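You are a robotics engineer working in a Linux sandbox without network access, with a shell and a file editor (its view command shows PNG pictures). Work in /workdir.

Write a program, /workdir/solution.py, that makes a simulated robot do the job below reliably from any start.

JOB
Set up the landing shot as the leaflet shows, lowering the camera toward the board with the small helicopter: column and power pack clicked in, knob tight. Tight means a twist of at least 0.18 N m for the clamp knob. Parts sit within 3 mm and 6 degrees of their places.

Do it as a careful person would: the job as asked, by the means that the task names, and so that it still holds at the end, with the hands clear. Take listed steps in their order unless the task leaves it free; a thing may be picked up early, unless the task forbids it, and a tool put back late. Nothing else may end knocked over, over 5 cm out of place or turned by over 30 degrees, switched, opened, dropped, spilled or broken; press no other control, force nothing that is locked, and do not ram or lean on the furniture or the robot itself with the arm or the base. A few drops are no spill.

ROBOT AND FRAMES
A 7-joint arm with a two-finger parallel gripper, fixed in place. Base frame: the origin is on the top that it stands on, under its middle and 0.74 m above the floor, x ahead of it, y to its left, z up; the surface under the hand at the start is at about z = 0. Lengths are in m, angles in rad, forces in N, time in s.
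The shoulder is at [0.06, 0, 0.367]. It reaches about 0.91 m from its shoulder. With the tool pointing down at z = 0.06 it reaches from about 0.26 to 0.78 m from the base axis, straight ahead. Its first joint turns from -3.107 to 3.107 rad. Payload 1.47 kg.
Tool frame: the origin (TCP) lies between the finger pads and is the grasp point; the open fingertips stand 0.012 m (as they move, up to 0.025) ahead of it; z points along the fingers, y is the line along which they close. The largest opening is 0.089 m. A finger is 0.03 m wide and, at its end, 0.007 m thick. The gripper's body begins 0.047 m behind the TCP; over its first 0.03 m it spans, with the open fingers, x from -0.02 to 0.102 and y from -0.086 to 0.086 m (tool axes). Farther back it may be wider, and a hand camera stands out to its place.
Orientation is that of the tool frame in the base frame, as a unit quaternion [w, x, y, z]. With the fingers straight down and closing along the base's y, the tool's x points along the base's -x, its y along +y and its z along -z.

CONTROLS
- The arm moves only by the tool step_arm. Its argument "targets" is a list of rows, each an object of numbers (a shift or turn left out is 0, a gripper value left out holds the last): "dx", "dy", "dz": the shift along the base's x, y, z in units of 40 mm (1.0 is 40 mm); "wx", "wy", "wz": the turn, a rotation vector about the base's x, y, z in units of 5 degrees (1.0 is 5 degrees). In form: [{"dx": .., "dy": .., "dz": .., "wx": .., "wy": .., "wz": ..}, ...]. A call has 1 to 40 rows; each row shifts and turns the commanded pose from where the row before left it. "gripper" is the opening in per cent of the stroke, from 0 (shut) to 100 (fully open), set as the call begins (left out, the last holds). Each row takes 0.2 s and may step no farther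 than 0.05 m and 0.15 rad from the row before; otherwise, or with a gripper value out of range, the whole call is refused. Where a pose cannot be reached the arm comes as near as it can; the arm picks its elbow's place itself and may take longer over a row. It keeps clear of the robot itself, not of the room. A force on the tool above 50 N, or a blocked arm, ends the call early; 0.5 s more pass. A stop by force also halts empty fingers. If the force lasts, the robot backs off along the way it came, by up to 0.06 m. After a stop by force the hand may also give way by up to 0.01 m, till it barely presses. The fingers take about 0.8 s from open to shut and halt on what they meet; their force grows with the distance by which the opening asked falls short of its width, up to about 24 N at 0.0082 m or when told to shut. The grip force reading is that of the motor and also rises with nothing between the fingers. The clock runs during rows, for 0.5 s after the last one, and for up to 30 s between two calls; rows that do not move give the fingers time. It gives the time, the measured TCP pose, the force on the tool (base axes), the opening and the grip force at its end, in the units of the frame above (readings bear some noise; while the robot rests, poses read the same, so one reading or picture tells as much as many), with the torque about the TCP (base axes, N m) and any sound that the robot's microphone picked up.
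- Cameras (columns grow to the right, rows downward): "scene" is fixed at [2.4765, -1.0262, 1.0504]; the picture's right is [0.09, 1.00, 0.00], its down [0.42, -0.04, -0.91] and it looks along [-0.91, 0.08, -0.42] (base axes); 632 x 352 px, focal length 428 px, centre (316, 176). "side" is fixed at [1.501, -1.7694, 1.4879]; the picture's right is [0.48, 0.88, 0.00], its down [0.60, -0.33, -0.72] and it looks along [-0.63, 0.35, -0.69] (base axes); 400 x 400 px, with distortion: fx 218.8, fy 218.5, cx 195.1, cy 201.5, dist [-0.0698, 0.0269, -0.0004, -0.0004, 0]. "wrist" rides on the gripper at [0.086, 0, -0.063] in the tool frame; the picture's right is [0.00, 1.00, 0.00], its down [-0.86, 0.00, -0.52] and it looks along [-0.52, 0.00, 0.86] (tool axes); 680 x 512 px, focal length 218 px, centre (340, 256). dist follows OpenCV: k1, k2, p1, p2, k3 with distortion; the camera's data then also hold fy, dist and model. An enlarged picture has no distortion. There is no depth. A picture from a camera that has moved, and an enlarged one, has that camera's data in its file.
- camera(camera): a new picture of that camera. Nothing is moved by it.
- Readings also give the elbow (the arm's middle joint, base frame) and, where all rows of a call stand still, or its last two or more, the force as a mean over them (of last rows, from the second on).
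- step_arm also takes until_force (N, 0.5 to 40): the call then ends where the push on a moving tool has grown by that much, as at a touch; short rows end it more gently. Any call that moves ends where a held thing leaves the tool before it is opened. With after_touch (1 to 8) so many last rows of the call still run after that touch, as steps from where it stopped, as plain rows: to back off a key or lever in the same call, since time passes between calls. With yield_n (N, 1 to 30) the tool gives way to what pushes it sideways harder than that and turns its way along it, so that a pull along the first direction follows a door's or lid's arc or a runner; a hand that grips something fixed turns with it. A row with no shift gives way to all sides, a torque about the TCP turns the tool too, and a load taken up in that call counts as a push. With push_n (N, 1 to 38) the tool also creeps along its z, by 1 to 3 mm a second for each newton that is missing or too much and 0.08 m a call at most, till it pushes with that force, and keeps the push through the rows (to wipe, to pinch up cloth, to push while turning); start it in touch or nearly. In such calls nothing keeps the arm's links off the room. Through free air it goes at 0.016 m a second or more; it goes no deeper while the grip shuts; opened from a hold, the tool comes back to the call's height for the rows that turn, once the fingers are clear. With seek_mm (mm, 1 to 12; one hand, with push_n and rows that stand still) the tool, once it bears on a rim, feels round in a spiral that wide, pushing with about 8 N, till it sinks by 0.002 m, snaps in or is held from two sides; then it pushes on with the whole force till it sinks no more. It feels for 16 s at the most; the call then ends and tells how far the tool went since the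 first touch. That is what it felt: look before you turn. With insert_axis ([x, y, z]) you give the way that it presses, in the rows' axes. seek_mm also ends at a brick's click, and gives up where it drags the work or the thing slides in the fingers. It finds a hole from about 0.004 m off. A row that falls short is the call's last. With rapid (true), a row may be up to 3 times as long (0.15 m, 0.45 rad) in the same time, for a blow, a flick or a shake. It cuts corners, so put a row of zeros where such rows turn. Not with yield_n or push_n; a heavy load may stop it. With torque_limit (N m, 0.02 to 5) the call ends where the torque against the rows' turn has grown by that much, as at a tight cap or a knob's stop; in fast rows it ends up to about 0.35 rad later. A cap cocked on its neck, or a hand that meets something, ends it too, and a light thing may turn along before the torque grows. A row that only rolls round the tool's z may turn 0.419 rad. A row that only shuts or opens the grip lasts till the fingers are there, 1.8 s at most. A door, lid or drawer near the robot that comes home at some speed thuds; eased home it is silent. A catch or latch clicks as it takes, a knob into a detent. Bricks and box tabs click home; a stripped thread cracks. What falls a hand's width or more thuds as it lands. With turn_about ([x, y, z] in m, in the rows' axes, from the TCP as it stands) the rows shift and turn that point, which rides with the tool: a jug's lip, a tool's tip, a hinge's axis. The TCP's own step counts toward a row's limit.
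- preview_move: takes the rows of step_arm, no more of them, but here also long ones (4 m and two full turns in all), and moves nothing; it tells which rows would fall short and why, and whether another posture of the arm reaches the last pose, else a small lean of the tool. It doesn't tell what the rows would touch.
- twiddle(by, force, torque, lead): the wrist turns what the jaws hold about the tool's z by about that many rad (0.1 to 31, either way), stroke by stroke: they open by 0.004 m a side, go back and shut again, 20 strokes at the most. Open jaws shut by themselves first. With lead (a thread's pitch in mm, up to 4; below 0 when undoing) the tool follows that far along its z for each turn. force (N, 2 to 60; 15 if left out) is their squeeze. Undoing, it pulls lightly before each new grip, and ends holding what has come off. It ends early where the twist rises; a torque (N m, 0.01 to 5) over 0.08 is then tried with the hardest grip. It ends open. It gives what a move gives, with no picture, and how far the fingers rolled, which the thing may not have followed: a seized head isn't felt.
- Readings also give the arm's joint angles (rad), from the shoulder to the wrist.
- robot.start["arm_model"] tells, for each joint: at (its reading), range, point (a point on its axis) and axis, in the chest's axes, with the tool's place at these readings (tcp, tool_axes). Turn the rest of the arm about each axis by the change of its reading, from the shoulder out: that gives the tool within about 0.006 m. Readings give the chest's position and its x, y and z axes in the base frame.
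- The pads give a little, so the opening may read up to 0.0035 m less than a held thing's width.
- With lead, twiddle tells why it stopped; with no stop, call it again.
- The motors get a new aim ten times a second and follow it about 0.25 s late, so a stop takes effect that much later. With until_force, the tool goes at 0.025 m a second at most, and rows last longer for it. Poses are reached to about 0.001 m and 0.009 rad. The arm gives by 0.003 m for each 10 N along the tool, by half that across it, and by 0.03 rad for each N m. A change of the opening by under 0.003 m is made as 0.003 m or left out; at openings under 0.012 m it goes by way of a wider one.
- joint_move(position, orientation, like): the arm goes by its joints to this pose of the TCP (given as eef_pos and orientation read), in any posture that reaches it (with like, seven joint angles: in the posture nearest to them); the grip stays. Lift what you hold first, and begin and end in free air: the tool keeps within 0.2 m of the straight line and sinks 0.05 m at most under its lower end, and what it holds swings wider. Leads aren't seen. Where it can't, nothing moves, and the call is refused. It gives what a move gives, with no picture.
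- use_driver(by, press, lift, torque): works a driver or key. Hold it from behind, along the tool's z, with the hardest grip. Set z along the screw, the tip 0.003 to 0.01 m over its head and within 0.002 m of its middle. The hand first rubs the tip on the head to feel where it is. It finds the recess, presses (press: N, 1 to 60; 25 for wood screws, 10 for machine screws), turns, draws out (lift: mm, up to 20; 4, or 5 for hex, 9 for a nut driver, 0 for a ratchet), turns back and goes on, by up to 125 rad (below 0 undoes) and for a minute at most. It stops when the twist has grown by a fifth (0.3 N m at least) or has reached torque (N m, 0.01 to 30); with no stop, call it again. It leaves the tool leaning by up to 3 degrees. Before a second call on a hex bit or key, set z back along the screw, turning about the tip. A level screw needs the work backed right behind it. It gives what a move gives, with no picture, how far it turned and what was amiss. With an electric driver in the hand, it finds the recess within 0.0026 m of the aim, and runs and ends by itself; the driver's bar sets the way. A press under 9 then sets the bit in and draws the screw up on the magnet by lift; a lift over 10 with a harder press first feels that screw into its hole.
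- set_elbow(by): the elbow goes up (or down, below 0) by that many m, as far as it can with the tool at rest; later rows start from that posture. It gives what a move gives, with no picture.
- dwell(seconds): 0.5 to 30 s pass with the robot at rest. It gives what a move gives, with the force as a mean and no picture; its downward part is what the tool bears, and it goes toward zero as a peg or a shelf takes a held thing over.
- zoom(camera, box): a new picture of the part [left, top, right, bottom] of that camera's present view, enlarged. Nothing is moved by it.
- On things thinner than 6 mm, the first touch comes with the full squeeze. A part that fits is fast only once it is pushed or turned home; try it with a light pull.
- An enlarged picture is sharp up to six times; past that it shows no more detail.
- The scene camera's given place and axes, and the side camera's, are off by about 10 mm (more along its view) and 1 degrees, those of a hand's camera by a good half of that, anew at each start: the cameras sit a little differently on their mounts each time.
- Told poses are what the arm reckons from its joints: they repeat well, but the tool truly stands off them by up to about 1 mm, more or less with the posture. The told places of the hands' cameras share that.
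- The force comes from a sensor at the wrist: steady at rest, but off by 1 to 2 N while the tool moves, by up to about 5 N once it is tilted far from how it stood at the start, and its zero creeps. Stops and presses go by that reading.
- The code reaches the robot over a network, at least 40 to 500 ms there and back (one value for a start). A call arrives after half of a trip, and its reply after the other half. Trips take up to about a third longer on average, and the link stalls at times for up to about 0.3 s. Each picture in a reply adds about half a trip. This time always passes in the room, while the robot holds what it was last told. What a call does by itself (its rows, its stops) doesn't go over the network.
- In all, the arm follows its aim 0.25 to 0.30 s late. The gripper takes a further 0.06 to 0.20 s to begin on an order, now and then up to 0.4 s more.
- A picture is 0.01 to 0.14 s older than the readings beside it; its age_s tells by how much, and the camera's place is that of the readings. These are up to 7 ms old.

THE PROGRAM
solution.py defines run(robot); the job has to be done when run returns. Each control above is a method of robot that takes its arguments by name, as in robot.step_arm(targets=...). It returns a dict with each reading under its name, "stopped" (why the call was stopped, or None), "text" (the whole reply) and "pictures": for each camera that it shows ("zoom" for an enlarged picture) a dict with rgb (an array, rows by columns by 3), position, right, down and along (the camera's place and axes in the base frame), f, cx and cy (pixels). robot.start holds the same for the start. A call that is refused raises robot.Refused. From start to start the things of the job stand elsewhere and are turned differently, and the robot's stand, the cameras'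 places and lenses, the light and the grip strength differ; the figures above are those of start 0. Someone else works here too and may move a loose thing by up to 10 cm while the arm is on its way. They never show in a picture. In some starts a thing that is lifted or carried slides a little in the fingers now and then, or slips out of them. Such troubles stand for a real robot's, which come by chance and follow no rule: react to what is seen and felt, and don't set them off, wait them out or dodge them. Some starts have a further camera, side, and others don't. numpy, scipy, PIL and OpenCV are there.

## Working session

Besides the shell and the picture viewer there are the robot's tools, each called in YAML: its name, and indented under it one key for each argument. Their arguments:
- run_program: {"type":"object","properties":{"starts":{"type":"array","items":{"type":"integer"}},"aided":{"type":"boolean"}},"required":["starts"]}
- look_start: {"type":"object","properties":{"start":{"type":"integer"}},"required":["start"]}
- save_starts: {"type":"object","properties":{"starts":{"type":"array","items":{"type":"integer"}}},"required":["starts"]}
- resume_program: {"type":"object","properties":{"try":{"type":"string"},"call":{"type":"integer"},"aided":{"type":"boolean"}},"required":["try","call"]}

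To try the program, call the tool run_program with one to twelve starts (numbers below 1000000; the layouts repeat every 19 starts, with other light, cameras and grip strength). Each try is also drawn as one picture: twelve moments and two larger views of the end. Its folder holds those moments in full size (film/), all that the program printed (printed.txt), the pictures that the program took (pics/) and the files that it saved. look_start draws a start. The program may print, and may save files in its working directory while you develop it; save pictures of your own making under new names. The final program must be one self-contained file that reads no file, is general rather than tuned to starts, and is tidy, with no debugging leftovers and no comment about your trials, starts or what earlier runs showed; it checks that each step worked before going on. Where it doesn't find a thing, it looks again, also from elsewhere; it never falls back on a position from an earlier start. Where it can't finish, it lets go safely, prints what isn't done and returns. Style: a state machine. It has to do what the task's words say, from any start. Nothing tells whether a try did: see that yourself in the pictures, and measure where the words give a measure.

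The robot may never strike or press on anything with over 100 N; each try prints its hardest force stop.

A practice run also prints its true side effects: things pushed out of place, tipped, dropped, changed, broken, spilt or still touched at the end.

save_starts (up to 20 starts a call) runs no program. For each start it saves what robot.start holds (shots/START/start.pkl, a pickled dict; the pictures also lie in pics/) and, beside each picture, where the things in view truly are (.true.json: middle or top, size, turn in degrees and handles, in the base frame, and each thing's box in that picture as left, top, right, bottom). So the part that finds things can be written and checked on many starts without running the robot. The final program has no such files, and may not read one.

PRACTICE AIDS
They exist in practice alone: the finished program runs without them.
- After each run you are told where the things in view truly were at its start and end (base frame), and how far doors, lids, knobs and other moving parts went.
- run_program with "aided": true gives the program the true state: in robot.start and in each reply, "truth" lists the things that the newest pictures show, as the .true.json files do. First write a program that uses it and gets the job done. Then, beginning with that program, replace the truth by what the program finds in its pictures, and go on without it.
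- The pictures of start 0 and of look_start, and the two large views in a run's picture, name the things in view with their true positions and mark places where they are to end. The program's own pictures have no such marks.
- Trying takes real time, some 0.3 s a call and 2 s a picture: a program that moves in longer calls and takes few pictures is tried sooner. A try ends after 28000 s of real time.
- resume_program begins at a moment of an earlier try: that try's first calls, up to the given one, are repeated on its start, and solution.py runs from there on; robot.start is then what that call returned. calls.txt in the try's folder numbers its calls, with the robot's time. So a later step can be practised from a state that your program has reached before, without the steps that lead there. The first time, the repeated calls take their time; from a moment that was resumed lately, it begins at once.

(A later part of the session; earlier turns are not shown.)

```bash
cd /workdir; ls; wc -l src/*.py; cat dev/mk.sh dev/build.sh; cat src/90_job.py
```

```text
dev
pics
runs
shots
solution.py
src
start0
    82 src/00_head.py
   164 src/10_shapes.py
   199 src/20_parts.py
   182 src/30_vision.py
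   153 src/40_detect.py
   314 src/50_motion.py
   209 src/55_grasp.py
   197 src/60_pilot.py
   125 src/70_spotter.py
   374 src/90_job.py
  1999 total
#!/bin/bash
# mk.sh [stop-state|-] [state pickle] [extra.py]
cd /workdir; rm -f /tmp/opt.py; touch /tmp/opt.py
[ -n "$1" ] && [ "$1" != - ] && echo "DEV['stop']='$1'" >> /tmp/opt.py
[ -n "$2" ] && [ "$2" != - ] && python -c "
import base64,zlib,os,sys
f='$2'; print('DEV[\"resume\"]=(%r,%r)'%(os.path.basename(f)[:-3],base64.b64encode(zlib.compress(open(f,'rb').read())).decode()))" >> /tmp/opt.py
dev/build.sh dev/log.py /tmp/opt.py $3
#!/bin/bash
cd /workdir; cat src/*.py "$@" > solution.py; python -m py_compile solution.py && wc -l solution.py; rm -rf __pycache__


# ----------------------------------------------------------------- the job
LOOKOUTS = [(0.25, -0.1), (0, -0.25), (-0.25, -0.1), (0, 0), (0.33, 0.1), (-0.33, 0.1), (0.3, -0.3), (-0.3, -0.3)]
SEARCH_HEIGHT = 0.18
HOVER = 0.008
SEATED = 0.003
PROUD = {COLUMN: 0.001, KNOB: 0.007, PACK: 0.0035}  # how high these rest till they are made fast
KNOB_TORQUE = 0.26
PUSHES = (8, 11, 14, 17, 20, 23, 26, 29, 32, 36)
SHIFT_TOLERANCE, TURN_TOLERANCE = 0.003, np.radians(6)
MOST_ATTEMPTS, MOST_TRIES, MOST_TROUBLES = 3, 12, 30


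class Job:
    """The state machine: each state does one step, checks it and gives the next state."""

    def __init__(self, robot):
        self.robot, self.scene = robot, Scene()
        self.pilot = Pilot(robot, self.scene)
        self.arm, self.spotter = self.pilot.arm, Spotter(self.pilot)
        self.grasps = {part: Grasps(part, self.pilot.planner) for part in PARTS}
        self.tries, self.attempts, self.troubles, self.clicks = collections.Counter(), 0, 0, 0
        self.part = self.grasp = self.width = self.stage = self.goal = None

    def run(self, state):
        while state is not None:
            try:
                state = state()
            except Exception as trouble:
                print(f'{state.__name__}: {trouble}')
                self.troubles += 1
                state = (None if state == self.give_up else
                         self.recover if self.troubles < MOST_TROUBLES else self.give_up)
        missing = [part.name for part in PARTS if part not in self.scene.done]
        print('Not done: ' + ', '.join(missing) if missing else 'The landing shot is set up.')

    # Getting to know the table
    def find_board(self):
        arm, tried = self.arm, []
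        view = arm.look()
        for way in (0, 0.8, -0.8, 1.6, -1.6, 0.4, -0.4, None):
            spot, self.scene.board = find_board(view)
            if self.scene.board is not None:
                self.scene.floor = SEARCH_HEIGHT
                return self.calibrate
            if way is not None:
                self.pilot.face(apply(flat(0, 0, way), (0.48, 0, 0)) if spot is None else spot, 0.45, 0.3, tried[-2:])
                tried.append(arm.pose)
                view = arm.look()
        raise Trouble('the board does not show')

    def calibrate(self):
        arm, scene, tried, views, seen = self.arm, self.scene, [], [], []
        for _ in range(10):
            self.pilot.face(scene.board[:3, 3], 0.3, 0.45, tried[-4:])
            tried.append(arm.pose)
            view = arm.look(apply(scene.board, BOARD.v), 0.03)
            T = place_board(view, scene.board[:3, 3] * (1, 1, 0))
            if T is not None:
                views.append(view)
                seen.append(fit(BOARD, T, [view], np.array([0.02] * 3 + [0.03] * 3), 0.003)[0])
            if len(views) >= 5:
                mount, board, miss = calibrate(views[-5:], seen[-5:], scene.board)
                if miss < 0.0015:
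                    arm.mount, scene.board = mount, board
                    return self.find_leaflet
        raise Trouble('the views of the board disagree')

    def find_leaflet(self):
        """Find where the leaflet stands, so as to keep clear of it."""
        scene, tried, fits = self.scene, [], []
        for needed in (0.62, 0.62, 0.55, 0.45):
            self.pilot.face(apply(scene.board, (0, 0.2, 0.12)), 0.36, 0.8, tried[-1:])
            tried.append(self.arm.pose)
            fits += fit_leaflet(self.arm.look(), scene.board)
            pose, support = best_fit(fits)
            if support > needed:
                scene.leaflet = pose
                return self.survey
        raise Trouble('the leaflet does not show')

    def survey(self):
        """Look over the table till every part is found, first where the lost ones were last."""
        scene, tried = self.scene, {}
        scene.floor = SEARCH_HEIGHT
        lost = [part for part in scene.missing() if part in scene.lost_at]
        places = [scene.lost_at[part] * (1, 1, 0) for part in lost]
        places += [apply(scene.board, (*lookout, 0)) for lookout in LOOKOUTS]
        for thorough, (k, place) in itertools.product((False, True), enumerate(places)):
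            if scene.missing():
                try:
                    self.pilot.face(place, 0.42, 0.2 + 0.3 * thorough, tried.get(k, ()))
                except Trouble:
                    continue
                tried[k] = [self.arm.pose]
                self.spotter.scan(thorough)
                if k < len(lost) and lost[k] in scene.missing():
                    self.spotter.identify([lost[k]], scene.ground_under(place), thorough)
                self.spotter.examine()
        part = self.next_part()
        if part in scene.missing():
            print(f'The {part.name} does not show.')
            self.tries[part] += 4
            return self.survey if self.tries[part] <= MOST_TRIES else self.give_up
        scene.floor = CARRY_HEIGHT
        return self.choose

    def next_part(self):
        return next((part for part in PARTS if part not in self.scene.done), None)

    # Fetching a part
    def choose(self):
        """Plan how to take the next part."""
        scene, self.grasp = self.scene, None
        self.spotter.examine()
        self.part = part = self.next_part()
        if part is None:
            return self.inspect
        if part not in scene.parts:
            return self.survey
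        if part not in SCENERY and not self.tries[part]:
            self.part = part = next(filter(self.is_hemmed_in, PARTS[PARTS.index(part) + 1:]), part)
        self.tries[part] += 1
        if self.tries[part] > MOST_TRIES:
            return self.give_up
        self.grasp, twin, self.stage = self.grasps[part].plan(scene, part is not self.next_part())
        scene.parts[part], self.width = scene.parts[part] @ twin, self.grasps[part].widths[self.grasp]
        return self.approach

    def is_hemmed_in(self, part):
        """Whether a later part should be moved now, as the rig would be in the way of getting it."""
        scene, cost = self.scene, self.grasps[part].least_cost
        return part in scene.parts and self.tries[part] < 4 and cost(scene.at_turn_of(part)) > cost(scene) + 1

    def grasp_pose(self):
        return self.scene.parts[self.part] @ self.grasps[self.part].poses[self.grasp]

    def has_moved(self, planned):
        """Look at the part again; tells whether it is gone, or too far from where the plan had it."""
        part, scene = self.part, self.scene
        if part in scene.parts:
            self.spotter.relocate(part, [self.arm.look(apply(scene.parts[part], part.shape.v), 0.02)])
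        if part not in scene.parts or part in scene.unsure:
            return True
        tool = self.grasp_pose()
        return (norm(tool[:3, 3] - planned[:3, 3]) > 0.012 or norm(rotation_between(tool, planned)) > 0.2
                or hand_gaps(tool[None], self.width, LEAST_SLACK, scene.boxes(part))[0] < -0.001)

    def approach(self):
        """Go over the part and see that it and its neighbours are still there."""
        part, scene, tool = self.part, self.scene, self.grasp_pose()
        q, cost = self.grasps[part].postures(tool[None], scene.boxes(part), 0.06, near=self.arm.q)
        if np.isinf(cost[0]):
            raise Trouble(f'the {part.name} is out of reach')
        height = max(CARRY_HEIGHT, apply(scene.parts[part], part.shape.v)[:, 2].max() + 0.012)
        self.arm.set_opening(self.width + 0.022)
        self.pilot.travel(over(tool @ BACK_OFF, self.pilot.load(), 0, height), q[0])
        self.spotter.scan()
        return self.choose if self.has_moved(tool) else self.pick

    def pick(self):
        """Slide in round the part, grip it and lift it, unless it only needs turning in its seat."""
        arm, pilot, part, tool = self.arm, self.pilot, self.part, self.grasp_pose()
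        arm.set_opening(widest_opening(tool, self.width, self.scene.boxes(part)))
        arm.go_to(tool @ BACK_OFF)
        if self.has_moved(tool):
            pilot.rise()
            return self.choose
        tool = self.grasp_pose()
        if not arm.can_move_to(tool):
            raise Trouble(f'the {part.name} is out of reach')
        arm.go_to(tool @ BACK_OFF)
        pilot.slide_to(tool)
        seated = part is CAMERA and self.is_home(part, np.inf)
        pilot.take(part, self.width, np.isinf(self.grasps[part].aside[self.grasp]))
        if seated:
            self.goal = part.turned_like(self.scene.home(part), arm.pose @ pilot.in_hand)
            return self.true_up
        pilot.rise(0.03)
        self.attempts = 0
        return self.carry

    # Putting it in its place
    def carry(self):
        """Bring the part over its home, or over a place on the table where it can be taken anew."""
        pilot, part, scene = self.pilot, self.part, self.scene
        self.spotter.measure_held(self.look_at_held())
        hold, self.attempts = self.grasps[part].only(inv(pilot.in_hand), self.width), self.attempts + 1
        for at_home, goals in self.destinations():
            rise = (part.depth if at_home else 0.03) + 0.03
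            cost = hold.rate(goals, scene.boxes(), rise)[0]
            if not at_home:
                cost[clearance(carried(goals, part.spheres), scene.boxes()) < 0.008] = np.inf
            if np.isfinite(cost).any():
                goals = goals[cost < cost.min() + 0.3]
                q, cost = hold.postures(goals @ hold.poses[0], scene.boxes(), rise, -1, self.arm.q)
                if np.isfinite(cost).any():
                    self.goal = goals[cost.argmin()]
                    pilot.travel(over(self.goal @ hold.poses[0], pilot.load(), rise), q[cost.argmin()])
                    return self.align if at_home else self.set_down
        raise Trouble(f'there is no place for the {part.name} as it is held')

    def destinations(self):
        """Sets of poses for the held part, the most wanted first, and whether they are its home."""
        part, scene = self.part, self.scene
        if self.stage is not None:
            yield False, self.stage[None]
        elif part is self.next_part() and self.attempts <= MOST_ATTEMPTS:
            yield True, scene.home(part) @ part.twins
        spots = scene.free_spots(part, self.arm.pose[:3, 3] * (1, 1, 0))
        for gap, stance in itertools.product((0, 0.004, 0.008), part.stances if spots else ()):
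            yield False, np.array([flat(*spot[:2], yaw, gap) @ stance @ twin for spot in spots
                                   for yaw in np.arange(12) * np.pi / 6 for twin in part.twins])

    def look_at_held(self, *more):
        return self.arm.look(np.vstack([apply(self.arm.pose @ self.pilot.in_hand, self.part.shape.v), *more]))

    def set_down(self):
        """Stand the part on the table."""
        pilot = self.pilot
        self.spotter.measure_held(self.look_at_held())
        tool = self.goal @ inv(pilot.in_hand)
        self.arm.go_to(shift(0, 0, 0.03) @ tool)
        if pilot.lower(tool[2, 3], 3) > 0.012:
            self.stage = None
            raise Trouble(f'something is under the {self.part.name}')
        pilot.release(shift(0, 0, -apply(self.goal, self.part.hull)[:, 2].min()) @ self.goal)
        self.scene.unsure.add(self.part)
        return self.choose

    def align(self):
        """Hover over the seat, and line the part up with it by pictures that show both."""
        arm, pilot, part = self.arm, self.pilot, self.part
        for _ in range(4):
            view = self.look_at_held(apply(self.goal, circle(0.03, part.depth, n=8)))
            self.spotter.measure_held(view)
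            seat = self.spotter.measure_seat(part, view, [(part.shape, arm.pose @ pilot.in_hand)])
            self.goal = self.goal if seat is None else part.turned_like(seat, self.goal)
            tool = self.goal @ inv(pilot.in_hand)
            if hand_gaps(tool[None], self.width, LEAST_SLACK, self.scene.boxes())[0] < -0.001:
                raise Trouble(f'the {part.name} has slid in the fingers')
            tool[2, 3] += part.depth + HOVER
            near = norm(tool[:3, 3] - arm.aim[:3, 3]) < 0.002 and norm(rotation_between(tool, arm.aim)) < 0.03
            arm.go_to(tool, 0.008)
            if near:
                return self.seat
        raise Trouble(f'the {part.name} does not hold still')

    def seat(self):
        """Feel the part down into its seat, and round for the hole if it bears on the rim."""
        arm, pilot, part = self.arm, self.pilot, self.part
        level = (self.goal @ inv(pilot.in_hand))[2, 3] + PROUD.get(part, 0)
        self.clicks = arm.clicks
        left = pilot.lower(level, 3 if part in SCENERY else 5)
        if part is PACK or left > SEATED and part not in SCENERY:
            arm.step([{}] * 3, push_n=8, seek_mm=3, insert_axis=[0, 0, -1])
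            left = arm.pose[2, 3] - level
        if left > SEATED + 0.002 * (part in SCENERY) or not pilot.is_holding():
            raise Trouble(f'the {part.name} does not go down')
        return {KNOB: self.tighten, CAMERA: self.true_up, PACK: self.true_up}.get(part, self.release)

    def true_up(self):
        """Turn the held part into line where it sits, as nothing keeps the camera from turning in the lamp."""
        T = self.arm.aim @ self.pilot.in_hand
        self.arm.go_to(T @ flat(0, 0, rotation_between(T, self.goal)[2]) @ inv(self.pilot.in_hand))
        return self.release

    def tighten(self):
        """Screw the knob down till it is tight."""
        arm = self.arm
        for _ in range(5):
            arm.read(arm.call('twiddle', by=20, force=15, torque=KNOB_TORQUE, lead=1.25))
            if arm.stopped:
                break
        tight = 'rose to the torque' in str(arm.stopped)
        self.pilot.release(self.goal)
        if not tight:
            raise Trouble('the knob does not get tight')
        return self.check

    def release(self):
        self.pilot.release(self.goal)
        return self.press if self.part in (COLUMN, PACK) and self.arm.clicks == self.clicks else self.check

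    def press(self):
        """Press the part home with the shut fingertips till it snaps in."""
        arm, pilot, part, scene = self.arm, self.pilot, self.part, self.scene
        top = apply(self.goal, (0, 0, part.shape.v[:, 2].max() + fingertip(0)))
        tools = np.array([frame(self.goal[:3, :3] @ turn(0, 0, yaw) @ turn(0, np.pi, 0), top)
                          for yaw in np.arange(8) * np.pi / 4])
        q, cost = self.grasps[part].postures(tools, scene.boxes(), 0, near=arm.q)
        gap = clearance(carried(tools, hand_spheres(0)[PAD_SPHERES:]), scene.boxes(part))
        cost += np.where(gap > 0.004, 2 * np.maximum(0, 1 - gap / 0.03), np.inf)
        if np.isinf(cost.min()):
            raise Trouble(f'the top of the {part.name} is out of reach')
        tool = tools[cost.argmin()]
        pilot.travel(tool @ BACK_OFF, q[cost.argmin()])
        arm.set_opening(0)
        arm.go_to(shift(0, 0, 0.012) @ tool)
        if abs(pilot.lower(tool[2, 3] + PROUD[part], 4)) < 0.005:
            for force in PUSHES:
                if arm.clicks == self.clicks and norm((arm.pose - tool)[:2, 3]) < 0.0055:
                    arm.step([{}] * 8, push_n=force)
        arm.go_to(tool @ BACK_OFF, 0.008)
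        if arm.clicks == self.clicks:
            raise Trouble(f'the {part.name} did not snap in')
        return self.check

    # Checking
    def is_home(self, part, share):
        """Whether a part was seen at its home: within this share of the tolerances where it is free to stray."""
        scene = self.scene
        if part not in scene.parts or part.bearer not in (None, *scene.parts):
            return False
        home = scene.home(part)
        T = part.turned_like(scene.parts[part], home)
        shifted = norm(T[:3, 3] - home[:3, 3]) / SHIFT_TOLERANCE
        turned_off = norm(rotation_between(T, home)) / TURN_TOLERANCE
        if part in SCENERY:
            return max(shifted, turned_off) < share
        return (part in scene.fast or max(shifted, turned_off) < 1.5) and (part is not CAMERA or turned_off < share)

    def check(self):
        """See that the part sits as it should, and well within the tolerances."""
        part, scene = self.part, self.scene
        parts = [BRACKET, KNOB] if part is KNOB else [part]
        if part in PROUD:
            scene.fast.update(PARTS[len(SCENERY):PARTS.index(part) + 1])
        self.spotter.measure_placed(parts, apply(self.goal, part.shape.middle), 0.2, 2)
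        if self.is_home(part, 0.6 if self.tries[part] < 6 else 0.9):
            scene.done.add(part)
        return self.choose

    def inspect(self):
        """With the hand clear, see that nothing has been disturbed."""
        scene = self.scene
        self.spotter.measure_placed(PARTS, apply(scene.board, (0, -0.02, 0.1)), 0.32, 3)
        scene.done = {part for part in PARTS if self.is_home(part, 0.8 if self.tries[part] < 6 else 1)}
        return None if self.next_part() is None else self.choose

    # Trouble
    def recover(self):
        """Get clear of things, then go on with what the hand holds, or look again."""
        arm, pilot, scene, part = self.arm, self.pilot, self.scene, self.part
        arm.rest()
        if scene.board is None or arm.mount is CAMERA_IN_TOOL:
            return self.find_board
        if scene.leaflet is None:
            return self.find_leaflet
        if pilot.is_holding():
            pilot.lift_out()
            return self.carry
        if pilot.held is not None:
            scene.lost_at[part], pilot.held = apply(arm.pose @ pilot.in_hand, part.balance), None
        elif part in scene.parts and part not in scene.fast | scene.done:
            scene.unsure.add(part)
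            if self.grasp is not None:
                self.grasps[part].shunned.append(self.grasp_pose())
        pilot.back_out()
        return self.survey

    def give_up(self):
        """Lower what the hand holds till it rests, and leave it."""
        arm, pilot = self.arm, self.pilot
        if pilot.is_holding():
            pilot.lower(arm.aim[2, 3] - lowest(arm.aim @ pilot.in_hand, self.part.spheres), 3)
            pilot.release(arm.pose @ pilot.in_hand)
        pilot.back_out()


def run(robot):
    job = Job(robot)
    job.run(job.find_board)
```

```bash
cd /workdir; cat src/60_pilot.py src/70_spotter.py
```

```text
# --------------------------------------------------------------- the scene
class Scene:
    """What is known of the table, and the floor above which the hand is safe from what is not known."""

    def __init__(self):
        self.board = self.leaflet = None
        self.parts, self.lost_at, self.floor = {}, {}, 0.29
        self.done, self.fast, self.unsure = set(), set(), set()
        self.spots = np.array([(x, y, 0.) for x in np.arange(-0.8, 0.8, 0.025) for y in np.arange(-0.8, 0.8, 0.025)])
        self.is_table = np.zeros(len(self.spots), bool)

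    def boxes(self, but=None):
        boxes = list(STAND_BOXES)
        if self.board is not None:
            boxes += placed(self.board, BOARD_BOXES + WALL_BOXES)
            if self.leaflet is None:
                boxes += placed(self.board, [box(640, 300, 0, 280, 0, 270)])
        if self.leaflet is not None:
            boxes += placed(self.leaflet, LEAFLET_BOXES)
        return boxes + [b for part, T in self.parts.items() if part is not but for b in placed(T, part.boxes)]

    def bodies(self, but=None):
        fixed = [(STAND, np.eye(4)), (BOARD, self.board), (LEAFLET, self.leaflet)]
        loose = [(part.shape, T) for part, T in self.parts.items() if part is not but]
        return [(shape, T) for shape, T in fixed + loose if T is not None]

    def home(self, part):
        """Where the leaflet puts a part, going by where its bearer is."""
        return levelled((self.board if part.bearer is None else self.parts[part.bearer]) @ part.seat)

    def at_turn_of(self, part):
        """The scene as it will be once the parts before this one are in their places."""
        scene = copy.copy(self)
        scene.parts = dict(self.parts)
        for earlier in PARTS[:PARTS.index(part)]:
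            scene.parts[earlier] = scene.home(earlier)
        return scene

    def ground_under(self, points):
        """The spots on the board or the table under points."""
        on_board = np.abs(apply(inv(self.board), points)[..., :2]) < BOARD_BOXES[0][1][:2] - 0.004
        return points * (1, 1, 0) + GROUND / 1000 * UP * on_board.all(-1, keepdims=True)

    def is_taken(self, point):
        """Whether a point lies within a known part, the robot's stand or the leaflet."""
        boxes = STAND_BOXES + [b for part, T in self.parts.items() for b in placed(T, part.boxes)]
        boxes += [] if self.leaflet is None else placed(self.leaflet, LEAFLET_BOXES[:1])
        return clearance(np.array([[*point, 0.]]), boxes) < 0.002

    def lose(self, part):
        if part not in self.fast:
            self.lost_at[part] = apply(self.parts.pop(part), part.shape.middle)
            self.done.discard(part)
            self.unsure.discard(part)

    def missing(self):
        return [part for part in PARTS if part not in self.parts]

    def map_table(self, view):
        uv = view.project(self.spots)
        seen = view.contains(uv)
        self.is_table[seen] |= view.colours['table'][tuple(uv[seen].astype(int).T[::-1])]

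    def free_spots(self, part, near):
        """Roomy places on the table for a part, within easy reach and not far from near, the best first."""
        outside, edges = self.spots[~self.is_table], ConvexHull(self.spots[self.is_table, :2]).equations
        to_edge = -(self.spots[:, :2] @ edges[:, :2].T + edges[:, 2]).max(1)
        inland = to_edge > 0.04 + norm(part.shape.v - part.balance).max()
        spots = np.array([spot for spot in self.spots[inland & (np.abs(norm(self.spots) - 0.48) < 0.17)]
                          if norm(outside - spot).min() > 0.045]).reshape(-1, 3)
        ball = np.column_stack([spots + (0, 0, 0.02), np.full(len(spots), part.shape.radius + 0.03)])
        cost = -40 * clearance(ball[:, None], self.boxes(part)) + 4 * np.abs(norm(spots) - 0.48) + norm(spots - near)
        best = []
        for spot in spots[np.argsort(cost)]:
            if all(norm(spot - other) > 0.09 for other in best):
                best.append(spot)
        return best[:4]


# ------------------------------------------------------------ moving about
ATTITUDES = np.array([frame(turn(lean * np.cos(way), lean * np.sin(way), 0) @ turn(0, 0, yaw) @ turn(0, np.pi, 0))
                      for lean in (0, 0.3, 0.6, 0.9) for way in np.arange(8 if lean else 1) * np.pi / 4
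                      for yaw in np.arange(12) * np.pi / 6])


class Pilot:
    """Takes the hand, and what it holds, through the free space of the scene."""

    def __init__(self, robot, scene):
        self.arm, self.planner, self.scene = Arm(robot), Planner(robot.start), scene
        self.held = self.in_hand = self.anchor = self.support = self.sag = None
        self.handled = set()

    def load(self):
        """Spheres round the hand and what it holds, also where that may sag to."""
        down, sags = -self.arm.pose[2, :3], () if self.held is None else {0, self.sag}
        held = [carried(shift(*sag * down) @ self.in_hand, self.held.spheres) for sag in sags]
        return np.vstack([hand_spheres(self.arm.width), *held])

    def travel(self, T, q):
        """Go by the joints to the pose T in the posture q, in legs short enough to run as planned."""
        kin = self.planner.kin
        legs = self.planner.route(self.arm.q, q, self.scene.boxes(), self.load(), self.scene.floor, self.is_holding())
        here = self.arm.q
        while legs:
            way = kin.forward(np.linspace(here, legs[0], 11))[0]
            path = way[:, :3, 3]
            if (norm(path - np.linspace(path[0], path[-1], 11)).max() < 0.1
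                    and path[:, 2].min() > min(path[0, 2], path[-1, 2]) - 0.03):
                try:
                    self.arm.swing_to(way[-1] if len(legs) > 1 else T, legs[0])
                    here = legs.pop(0)
                    continue
                except Refusal:
                    if np.abs(legs[0] - here).max() < 0.1:
                        raise
            legs.insert(0, (here + legs[0]) / 2)

    def face(self, point, distance, slant, unlike=()):
        """Bring the camera to see the point from about this far and this far off the vertical,
        with the hand turned otherwise than in the poses unlike."""
        boxes = self.scene.boxes()
        for scale in (1, 1.25, 1.6, 2.2):
            poses = ATTITUDES.copy()
            aim = apply(self.arm.mount, scale * distance * unit(np.array([0, -0.3, 1])))
            poses[:, :3, 3] = point - poses[:, :3, :3] @ aim
            rays = unit(apply(poses, self.arm.mount[:3, 3]) - point)
            cost = 2 * np.abs(np.arccos(rays[:, 2]) - slant)
            for T in unlike:
                cost += 0.6 * np.maximum(0, 1.4 - Rot.from_matrix(poses[:, :3, :3] @ T[:3, :3].T).magnitude())
                cost += 1.5 * np.maximum(0, 0.45 - norm(poses[:, 2, :3] - T[2, :3]))
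            sight = point + rays[:, None] * np.linspace(0.05, scale * distance, 12)[:, None]
            cost += 2 * (clearance(np.dstack([sight, np.full(sight.shape[:2], 0.01)]), boxes) < 0)
            load = self.load()
            free = (clearance(carried(poses, load), boxes) > 0.025) & (lowest(poses, load) > self.scene.floor)
            if free.any():
                q, strain = self.planner.postures(poses[free, None], boxes, self.arm.q)
                best = np.argmin(strain + cost[free])
                if strain[best] + cost[free][best] < 1.5 * scale:
                    return self.travel(poses[free][best], q[best])
        raise Trouble('no place to look from')

    def rise(self, least=0.):
        """Go straight up to carrying height."""
        top = over(self.arm.aim, self.load(), least)
        if top[2, 3] > self.arm.aim[2, 3] + 0.002:
            self.arm.go_to(top, 0.012)

    def slide_to(self, T):
        """Move the open hand in to a pose, minding any touch."""
        if not self.arm.move_to(T, 0.005, until_force=5) and not self.arm.move_to(T, 0.002, until_force=5):
            if norm(T[:3, 3] - self.arm.pose[:3, 3]) > 0.003:
                raise Trouble('the hand met something')

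    def take(self, part, width, makeshift):
        """Shut the fingers on a part that should be this wide between them."""
        self.arm.set_opening(0)
        self.handled.add(part)
        if abs(self.arm.width + 0.0005 - width) > 0.004:
            self.arm.set_opening(max(width, self.arm.width) + LEAST_SLACK)
            raise Trouble(f'the fingers missed the {part.name}')
        self.held, self.in_hand = part, inv(self.arm.pose) @ self.scene.parts.pop(part)
        lever = self.arm.pose[:2, :3] @ (apply(self.in_hand, part.balance) - (0, 0, fingertip(width) - 0.008))
        self.anchor, self.support, self.sag = self.in_hand, 0., 1.5 * norm(lever) * makeshift

    def is_holding(self):
        return self.held is not None and self.arm.width > 0.008

    def lift_out(self):
        """Raise the held part clear of whatever is under it."""
        for _ in range(5):
            self.rise(0.012)
            if clearance(carried(self.arm.pose, self.load()), self.scene.boxes()) > 0.01:
                break

    def back_out(self):
        """Draw the empty hand back if it is among things, and rise."""
        hand = carried(self.arm.pose, self.load())
        if min(clearance(hand, self.scene.boxes()), lowest(np.eye(4), hand) - 0.03) < 0.015:
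            self.arm.move_to(self.arm.aim @ BACK_OFF, 0.008, until_force=15)
        self.rise()

    def lower(self, level, force):
        """Take the tool down toward a level till it meets this force; gives how far above the level it stays."""
        arm = self.arm
        arm.move_by(-(arm.aim[2, 3] - level + 0.005) * UP, step=0.002, until_force=force)
        return arm.pose[2, 3] - level

    def release(self, T):
        """Let go of the held part at the pose T, slide back from it and rise."""
        arm, part = self.arm, self.held
        arm.set_opening(widest_opening(arm.pose, arm.width + 0.0015, self.scene.boxes()))
        self.scene.parts[part], self.held = T, None
        arm.go_to(arm.aim @ BACK_OFF, 0.008)
        self.rise()


# ----------------------------------------------------------- keeping track
LIKELY, POSSIBLE = 0.45, 0.33
# How far a held part may stray, in the tool's axes: with its faces flat on the pads, or held by points and edges
FLAT_HOLD, POINT_HOLD = (0.0007, 0.0004, 0.0007, 0.006, 0.015, 0.006), (0.001, 0.001, 0.0005, 0.015, 0.015, 0.08)
FLAT_SLIDE, POINT_SLIDE = (0.006, 0.0004, 0.006, 0.01, 0.2, 0.01), (0.006, 0.002, 0.006, 0.1, 0.2, 0.1)
SLIDES = [(x, 0, z, 0, angle, 0) for x, z in ((0, 0), (0, 0.008), (0.008, 0.004), (-0.008, 0.004))
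          for angle in (0, 0.15, -0.15, 0.3, -0.3)]
SWINGS = [(0, 0, z, 0, way * angle, 0) for z in (0, 0.008) for way in (1, -1) for angle in np.arange(0.45, 1.6, 0.15)]
NUDGES = [shift(0.002 * x, 0.002 * y, 0) for x, y in ((1, 0), (0, 1), (-1, 0), (0, -1))]


class Spotter:
    """Keeps the scene, and the pose of what the hand holds, true to what the hand camera sees."""

    def __init__(self, pilot):
        self.pilot, self.arm, self.scene = pilot, pilot.arm, pilot.scene

    def scan(self, thorough=False):
        """From one wide picture, forget the parts that have left their places and look for the missing ones."""
        scene, view = self.scene, self.arm.look()
        scene.map_table(view)
        for part, T in list(scene.parts.items()):
            if has_left(part, T, view, scene.bodies(part)):
                scene.lose(part)
        for colour in dict.fromkeys(part.colour for part in scene.missing()):
            for spot in list(strangers(view, scene.bodies(), colour))[:5]:
                wanted = [part for part in scene.missing() if part.colour == colour]
                if wanted and not scene.is_taken(spot + 0.015 * UP):
                    self.identify(wanted, scene.ground_under(spot), thorough)

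    def identify(self, parts, spot, thorough):
        """Enter in the scene the one of these parts that lies near a spot, if any does."""
        scene, found = self.scene, []
        view = self.arm.look(spot[None] + 0.02 * UP, max(part.shape.radius for part in parts) + 0.045)
        for part in parts:
            any_way = thorough or part in self.pilot.handled
            stances = part.rests if any_way else part.stances[:2 if part in (COLUMN, PACK) else 1]
            reach = 0.065 if part.shape.radius > 0.04 else 0.035
            T, rated = locate(part, [view], scene, spot, reach, stances, any_way)
            if rated > (POSSIBLE if any_way else LIKELY) and not scene.is_taken(apply(T, part.balance)):
                found.append((rated, part, T, any_way))
        if found:
            _, part, T, any_way = max(found, key=lambda entry: entry[0])
            scene.parts[part] = T
            if any_way:
                scene.unsure.add(part)

    def relocate(self, part, views, stances=()):
        """Measure a part anew where it was last seen, or forget it if it isn't about there."""
        scene, old = self.scene, self.scene.parts[part]
        spot = scene.ground_under(apply(old, part.balance))
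        T, rated = locate(part, views, scene, spot, 0.02, [shift(*-spot) @ old, *stances], bool(stances),
                          [] if stances else [old])
        if rated > LIKELY or rated > POSSIBLE and (stances or part.is_near(T, old)):
            scene.parts[part] = part.turned_like(T, old)
        else:
            scene.lose(part)

    def examine(self):
        """Measure the parts that may lie any way round, from three sides."""
        while self.scene.unsure:
            part, views = self.scene.unsure.pop(), []
            middle = apply(self.scene.parts[part], part.shape.middle)
            for _ in range(3):
                self.pilot.face(middle, 0.2, 0.55, [view.tool for view in views])
                views.append(self.arm.look(middle[None], part.shape.radius + 0.03))
            self.relocate(part, views, part.rests)

    def measure_held(self, view):
        """Find how the held part sits between the fingers: near where it was gripped, unless it has slid."""
        pilot, tool = self.pilot, self.arm.pose
        part, gripped, pivot = pilot.held, tool @ pilot.anchor, tool @ shift(0, 0, 0.008)
        firm, loose = POINT_HOLD if part in BOULDERS else FLAT_HOLD, POINT_SLIDE if part in SCENERY else FLAT_SLIDE

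        def fitted(guess, sigma):
            return fit(part.shape, guess, [view], sigma, 0.005, self.scene.bodies(), pivot)

        T, support = fitted(gripped, firm)
        for slides in (SLIDES if support < max(0.55, pilot.support - 0.06) else SLIDES[:1], SWINGS):
            guesses = [pivot @ twist(np.array(slide)) @ inv(pivot) @ gripped for slide in slides]
            slid, better = best_fit(fitted(guess, loose) for guess in guesses)
            if better > support + (0.12 if slides is SWINGS else 0.04):
                T, support, pilot.anchor = slid, better, inv(tool) @ part.turned_like(slid, gripped)
            if support > 0.5:
                break
        if support < 0.4:
            raise Trouble(f'the {part.name} does not show in the hand')
        pilot.in_hand, pilot.support = inv(tool) @ part.turned_like(T, gripped), support

    def measure_seat(self, part, view, held=()):
        """Where a part's home appears in a view, or None if its bearer doesn't show."""
        scene, bearer, home = self.scene, part.bearer, self.scene.home(part)
        shape, T = (BOARD_CLOSE, scene.board) if bearer is None else (bearer.shape, scene.parts[bearer])
        others = [body for body in scene.bodies(bearer) if body[0] is not BOARD] + list(held)
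        tilt, yaw = {BRACKET: (0.01, 0.02), CAMERA: (0.01, 0.03), COLUMN: (0.002, 0.01)}.get(bearer, (0.002, 0.003))
        sigma = np.array([0.002, 0.002, 0.0005, tilt, tilt, yaw])
        mouth = shift(*home[:3, 3] + part.depth * UP)
        seen, support = fit(shape, T, [view], sigma, 0.004, others, mouth)
        for nudge in NUDGES if 0 < support < 0.6 else ():
            other, better = fit(shape, T @ nudge, [view], sigma, 0.002, others, mouth)
            if better > support + 0.06:
                seen, support = other, better
        return levelled(seen @ part.seat) if support > 0.48 else None

    def measure_placed(self, parts, point, distance, sides):
        """Look at placed parts from several sides and enter where they are, forgetting those that don't show."""
        scene, tried, views = self.scene, [], {part: [] for part in parts}
        homes = {part: scene.home(part) for part in parts}
        for _ in range(sides):
            self.pilot.face(point, distance, 0.65, tried)
            tried.append(self.arm.pose)
            for part in parts:
                view = self.arm.look(apply(scene.parts[part], part.shape.v), 0.022)
                seat = self.measure_seat(part, view)
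                if seat is not None:
                    view.pose = shift(*(homes[part] - seat)[:3, 3]) @ view.pose
                views[part].append(view)
        for part in parts:
            old, sigma = scene.parts[part], np.array([0.004, 0.004, 0.002, 0.03, 0.03, 0.15])
            T, support = fit(part.shape, old, views[part], sigma, 0.006, scene.bodies(part))
            scene.parts[part] = part.turned_like(T if support > LIKELY else old, homes[part])
            if support <= LIKELY:
                scene.lose(part)
```

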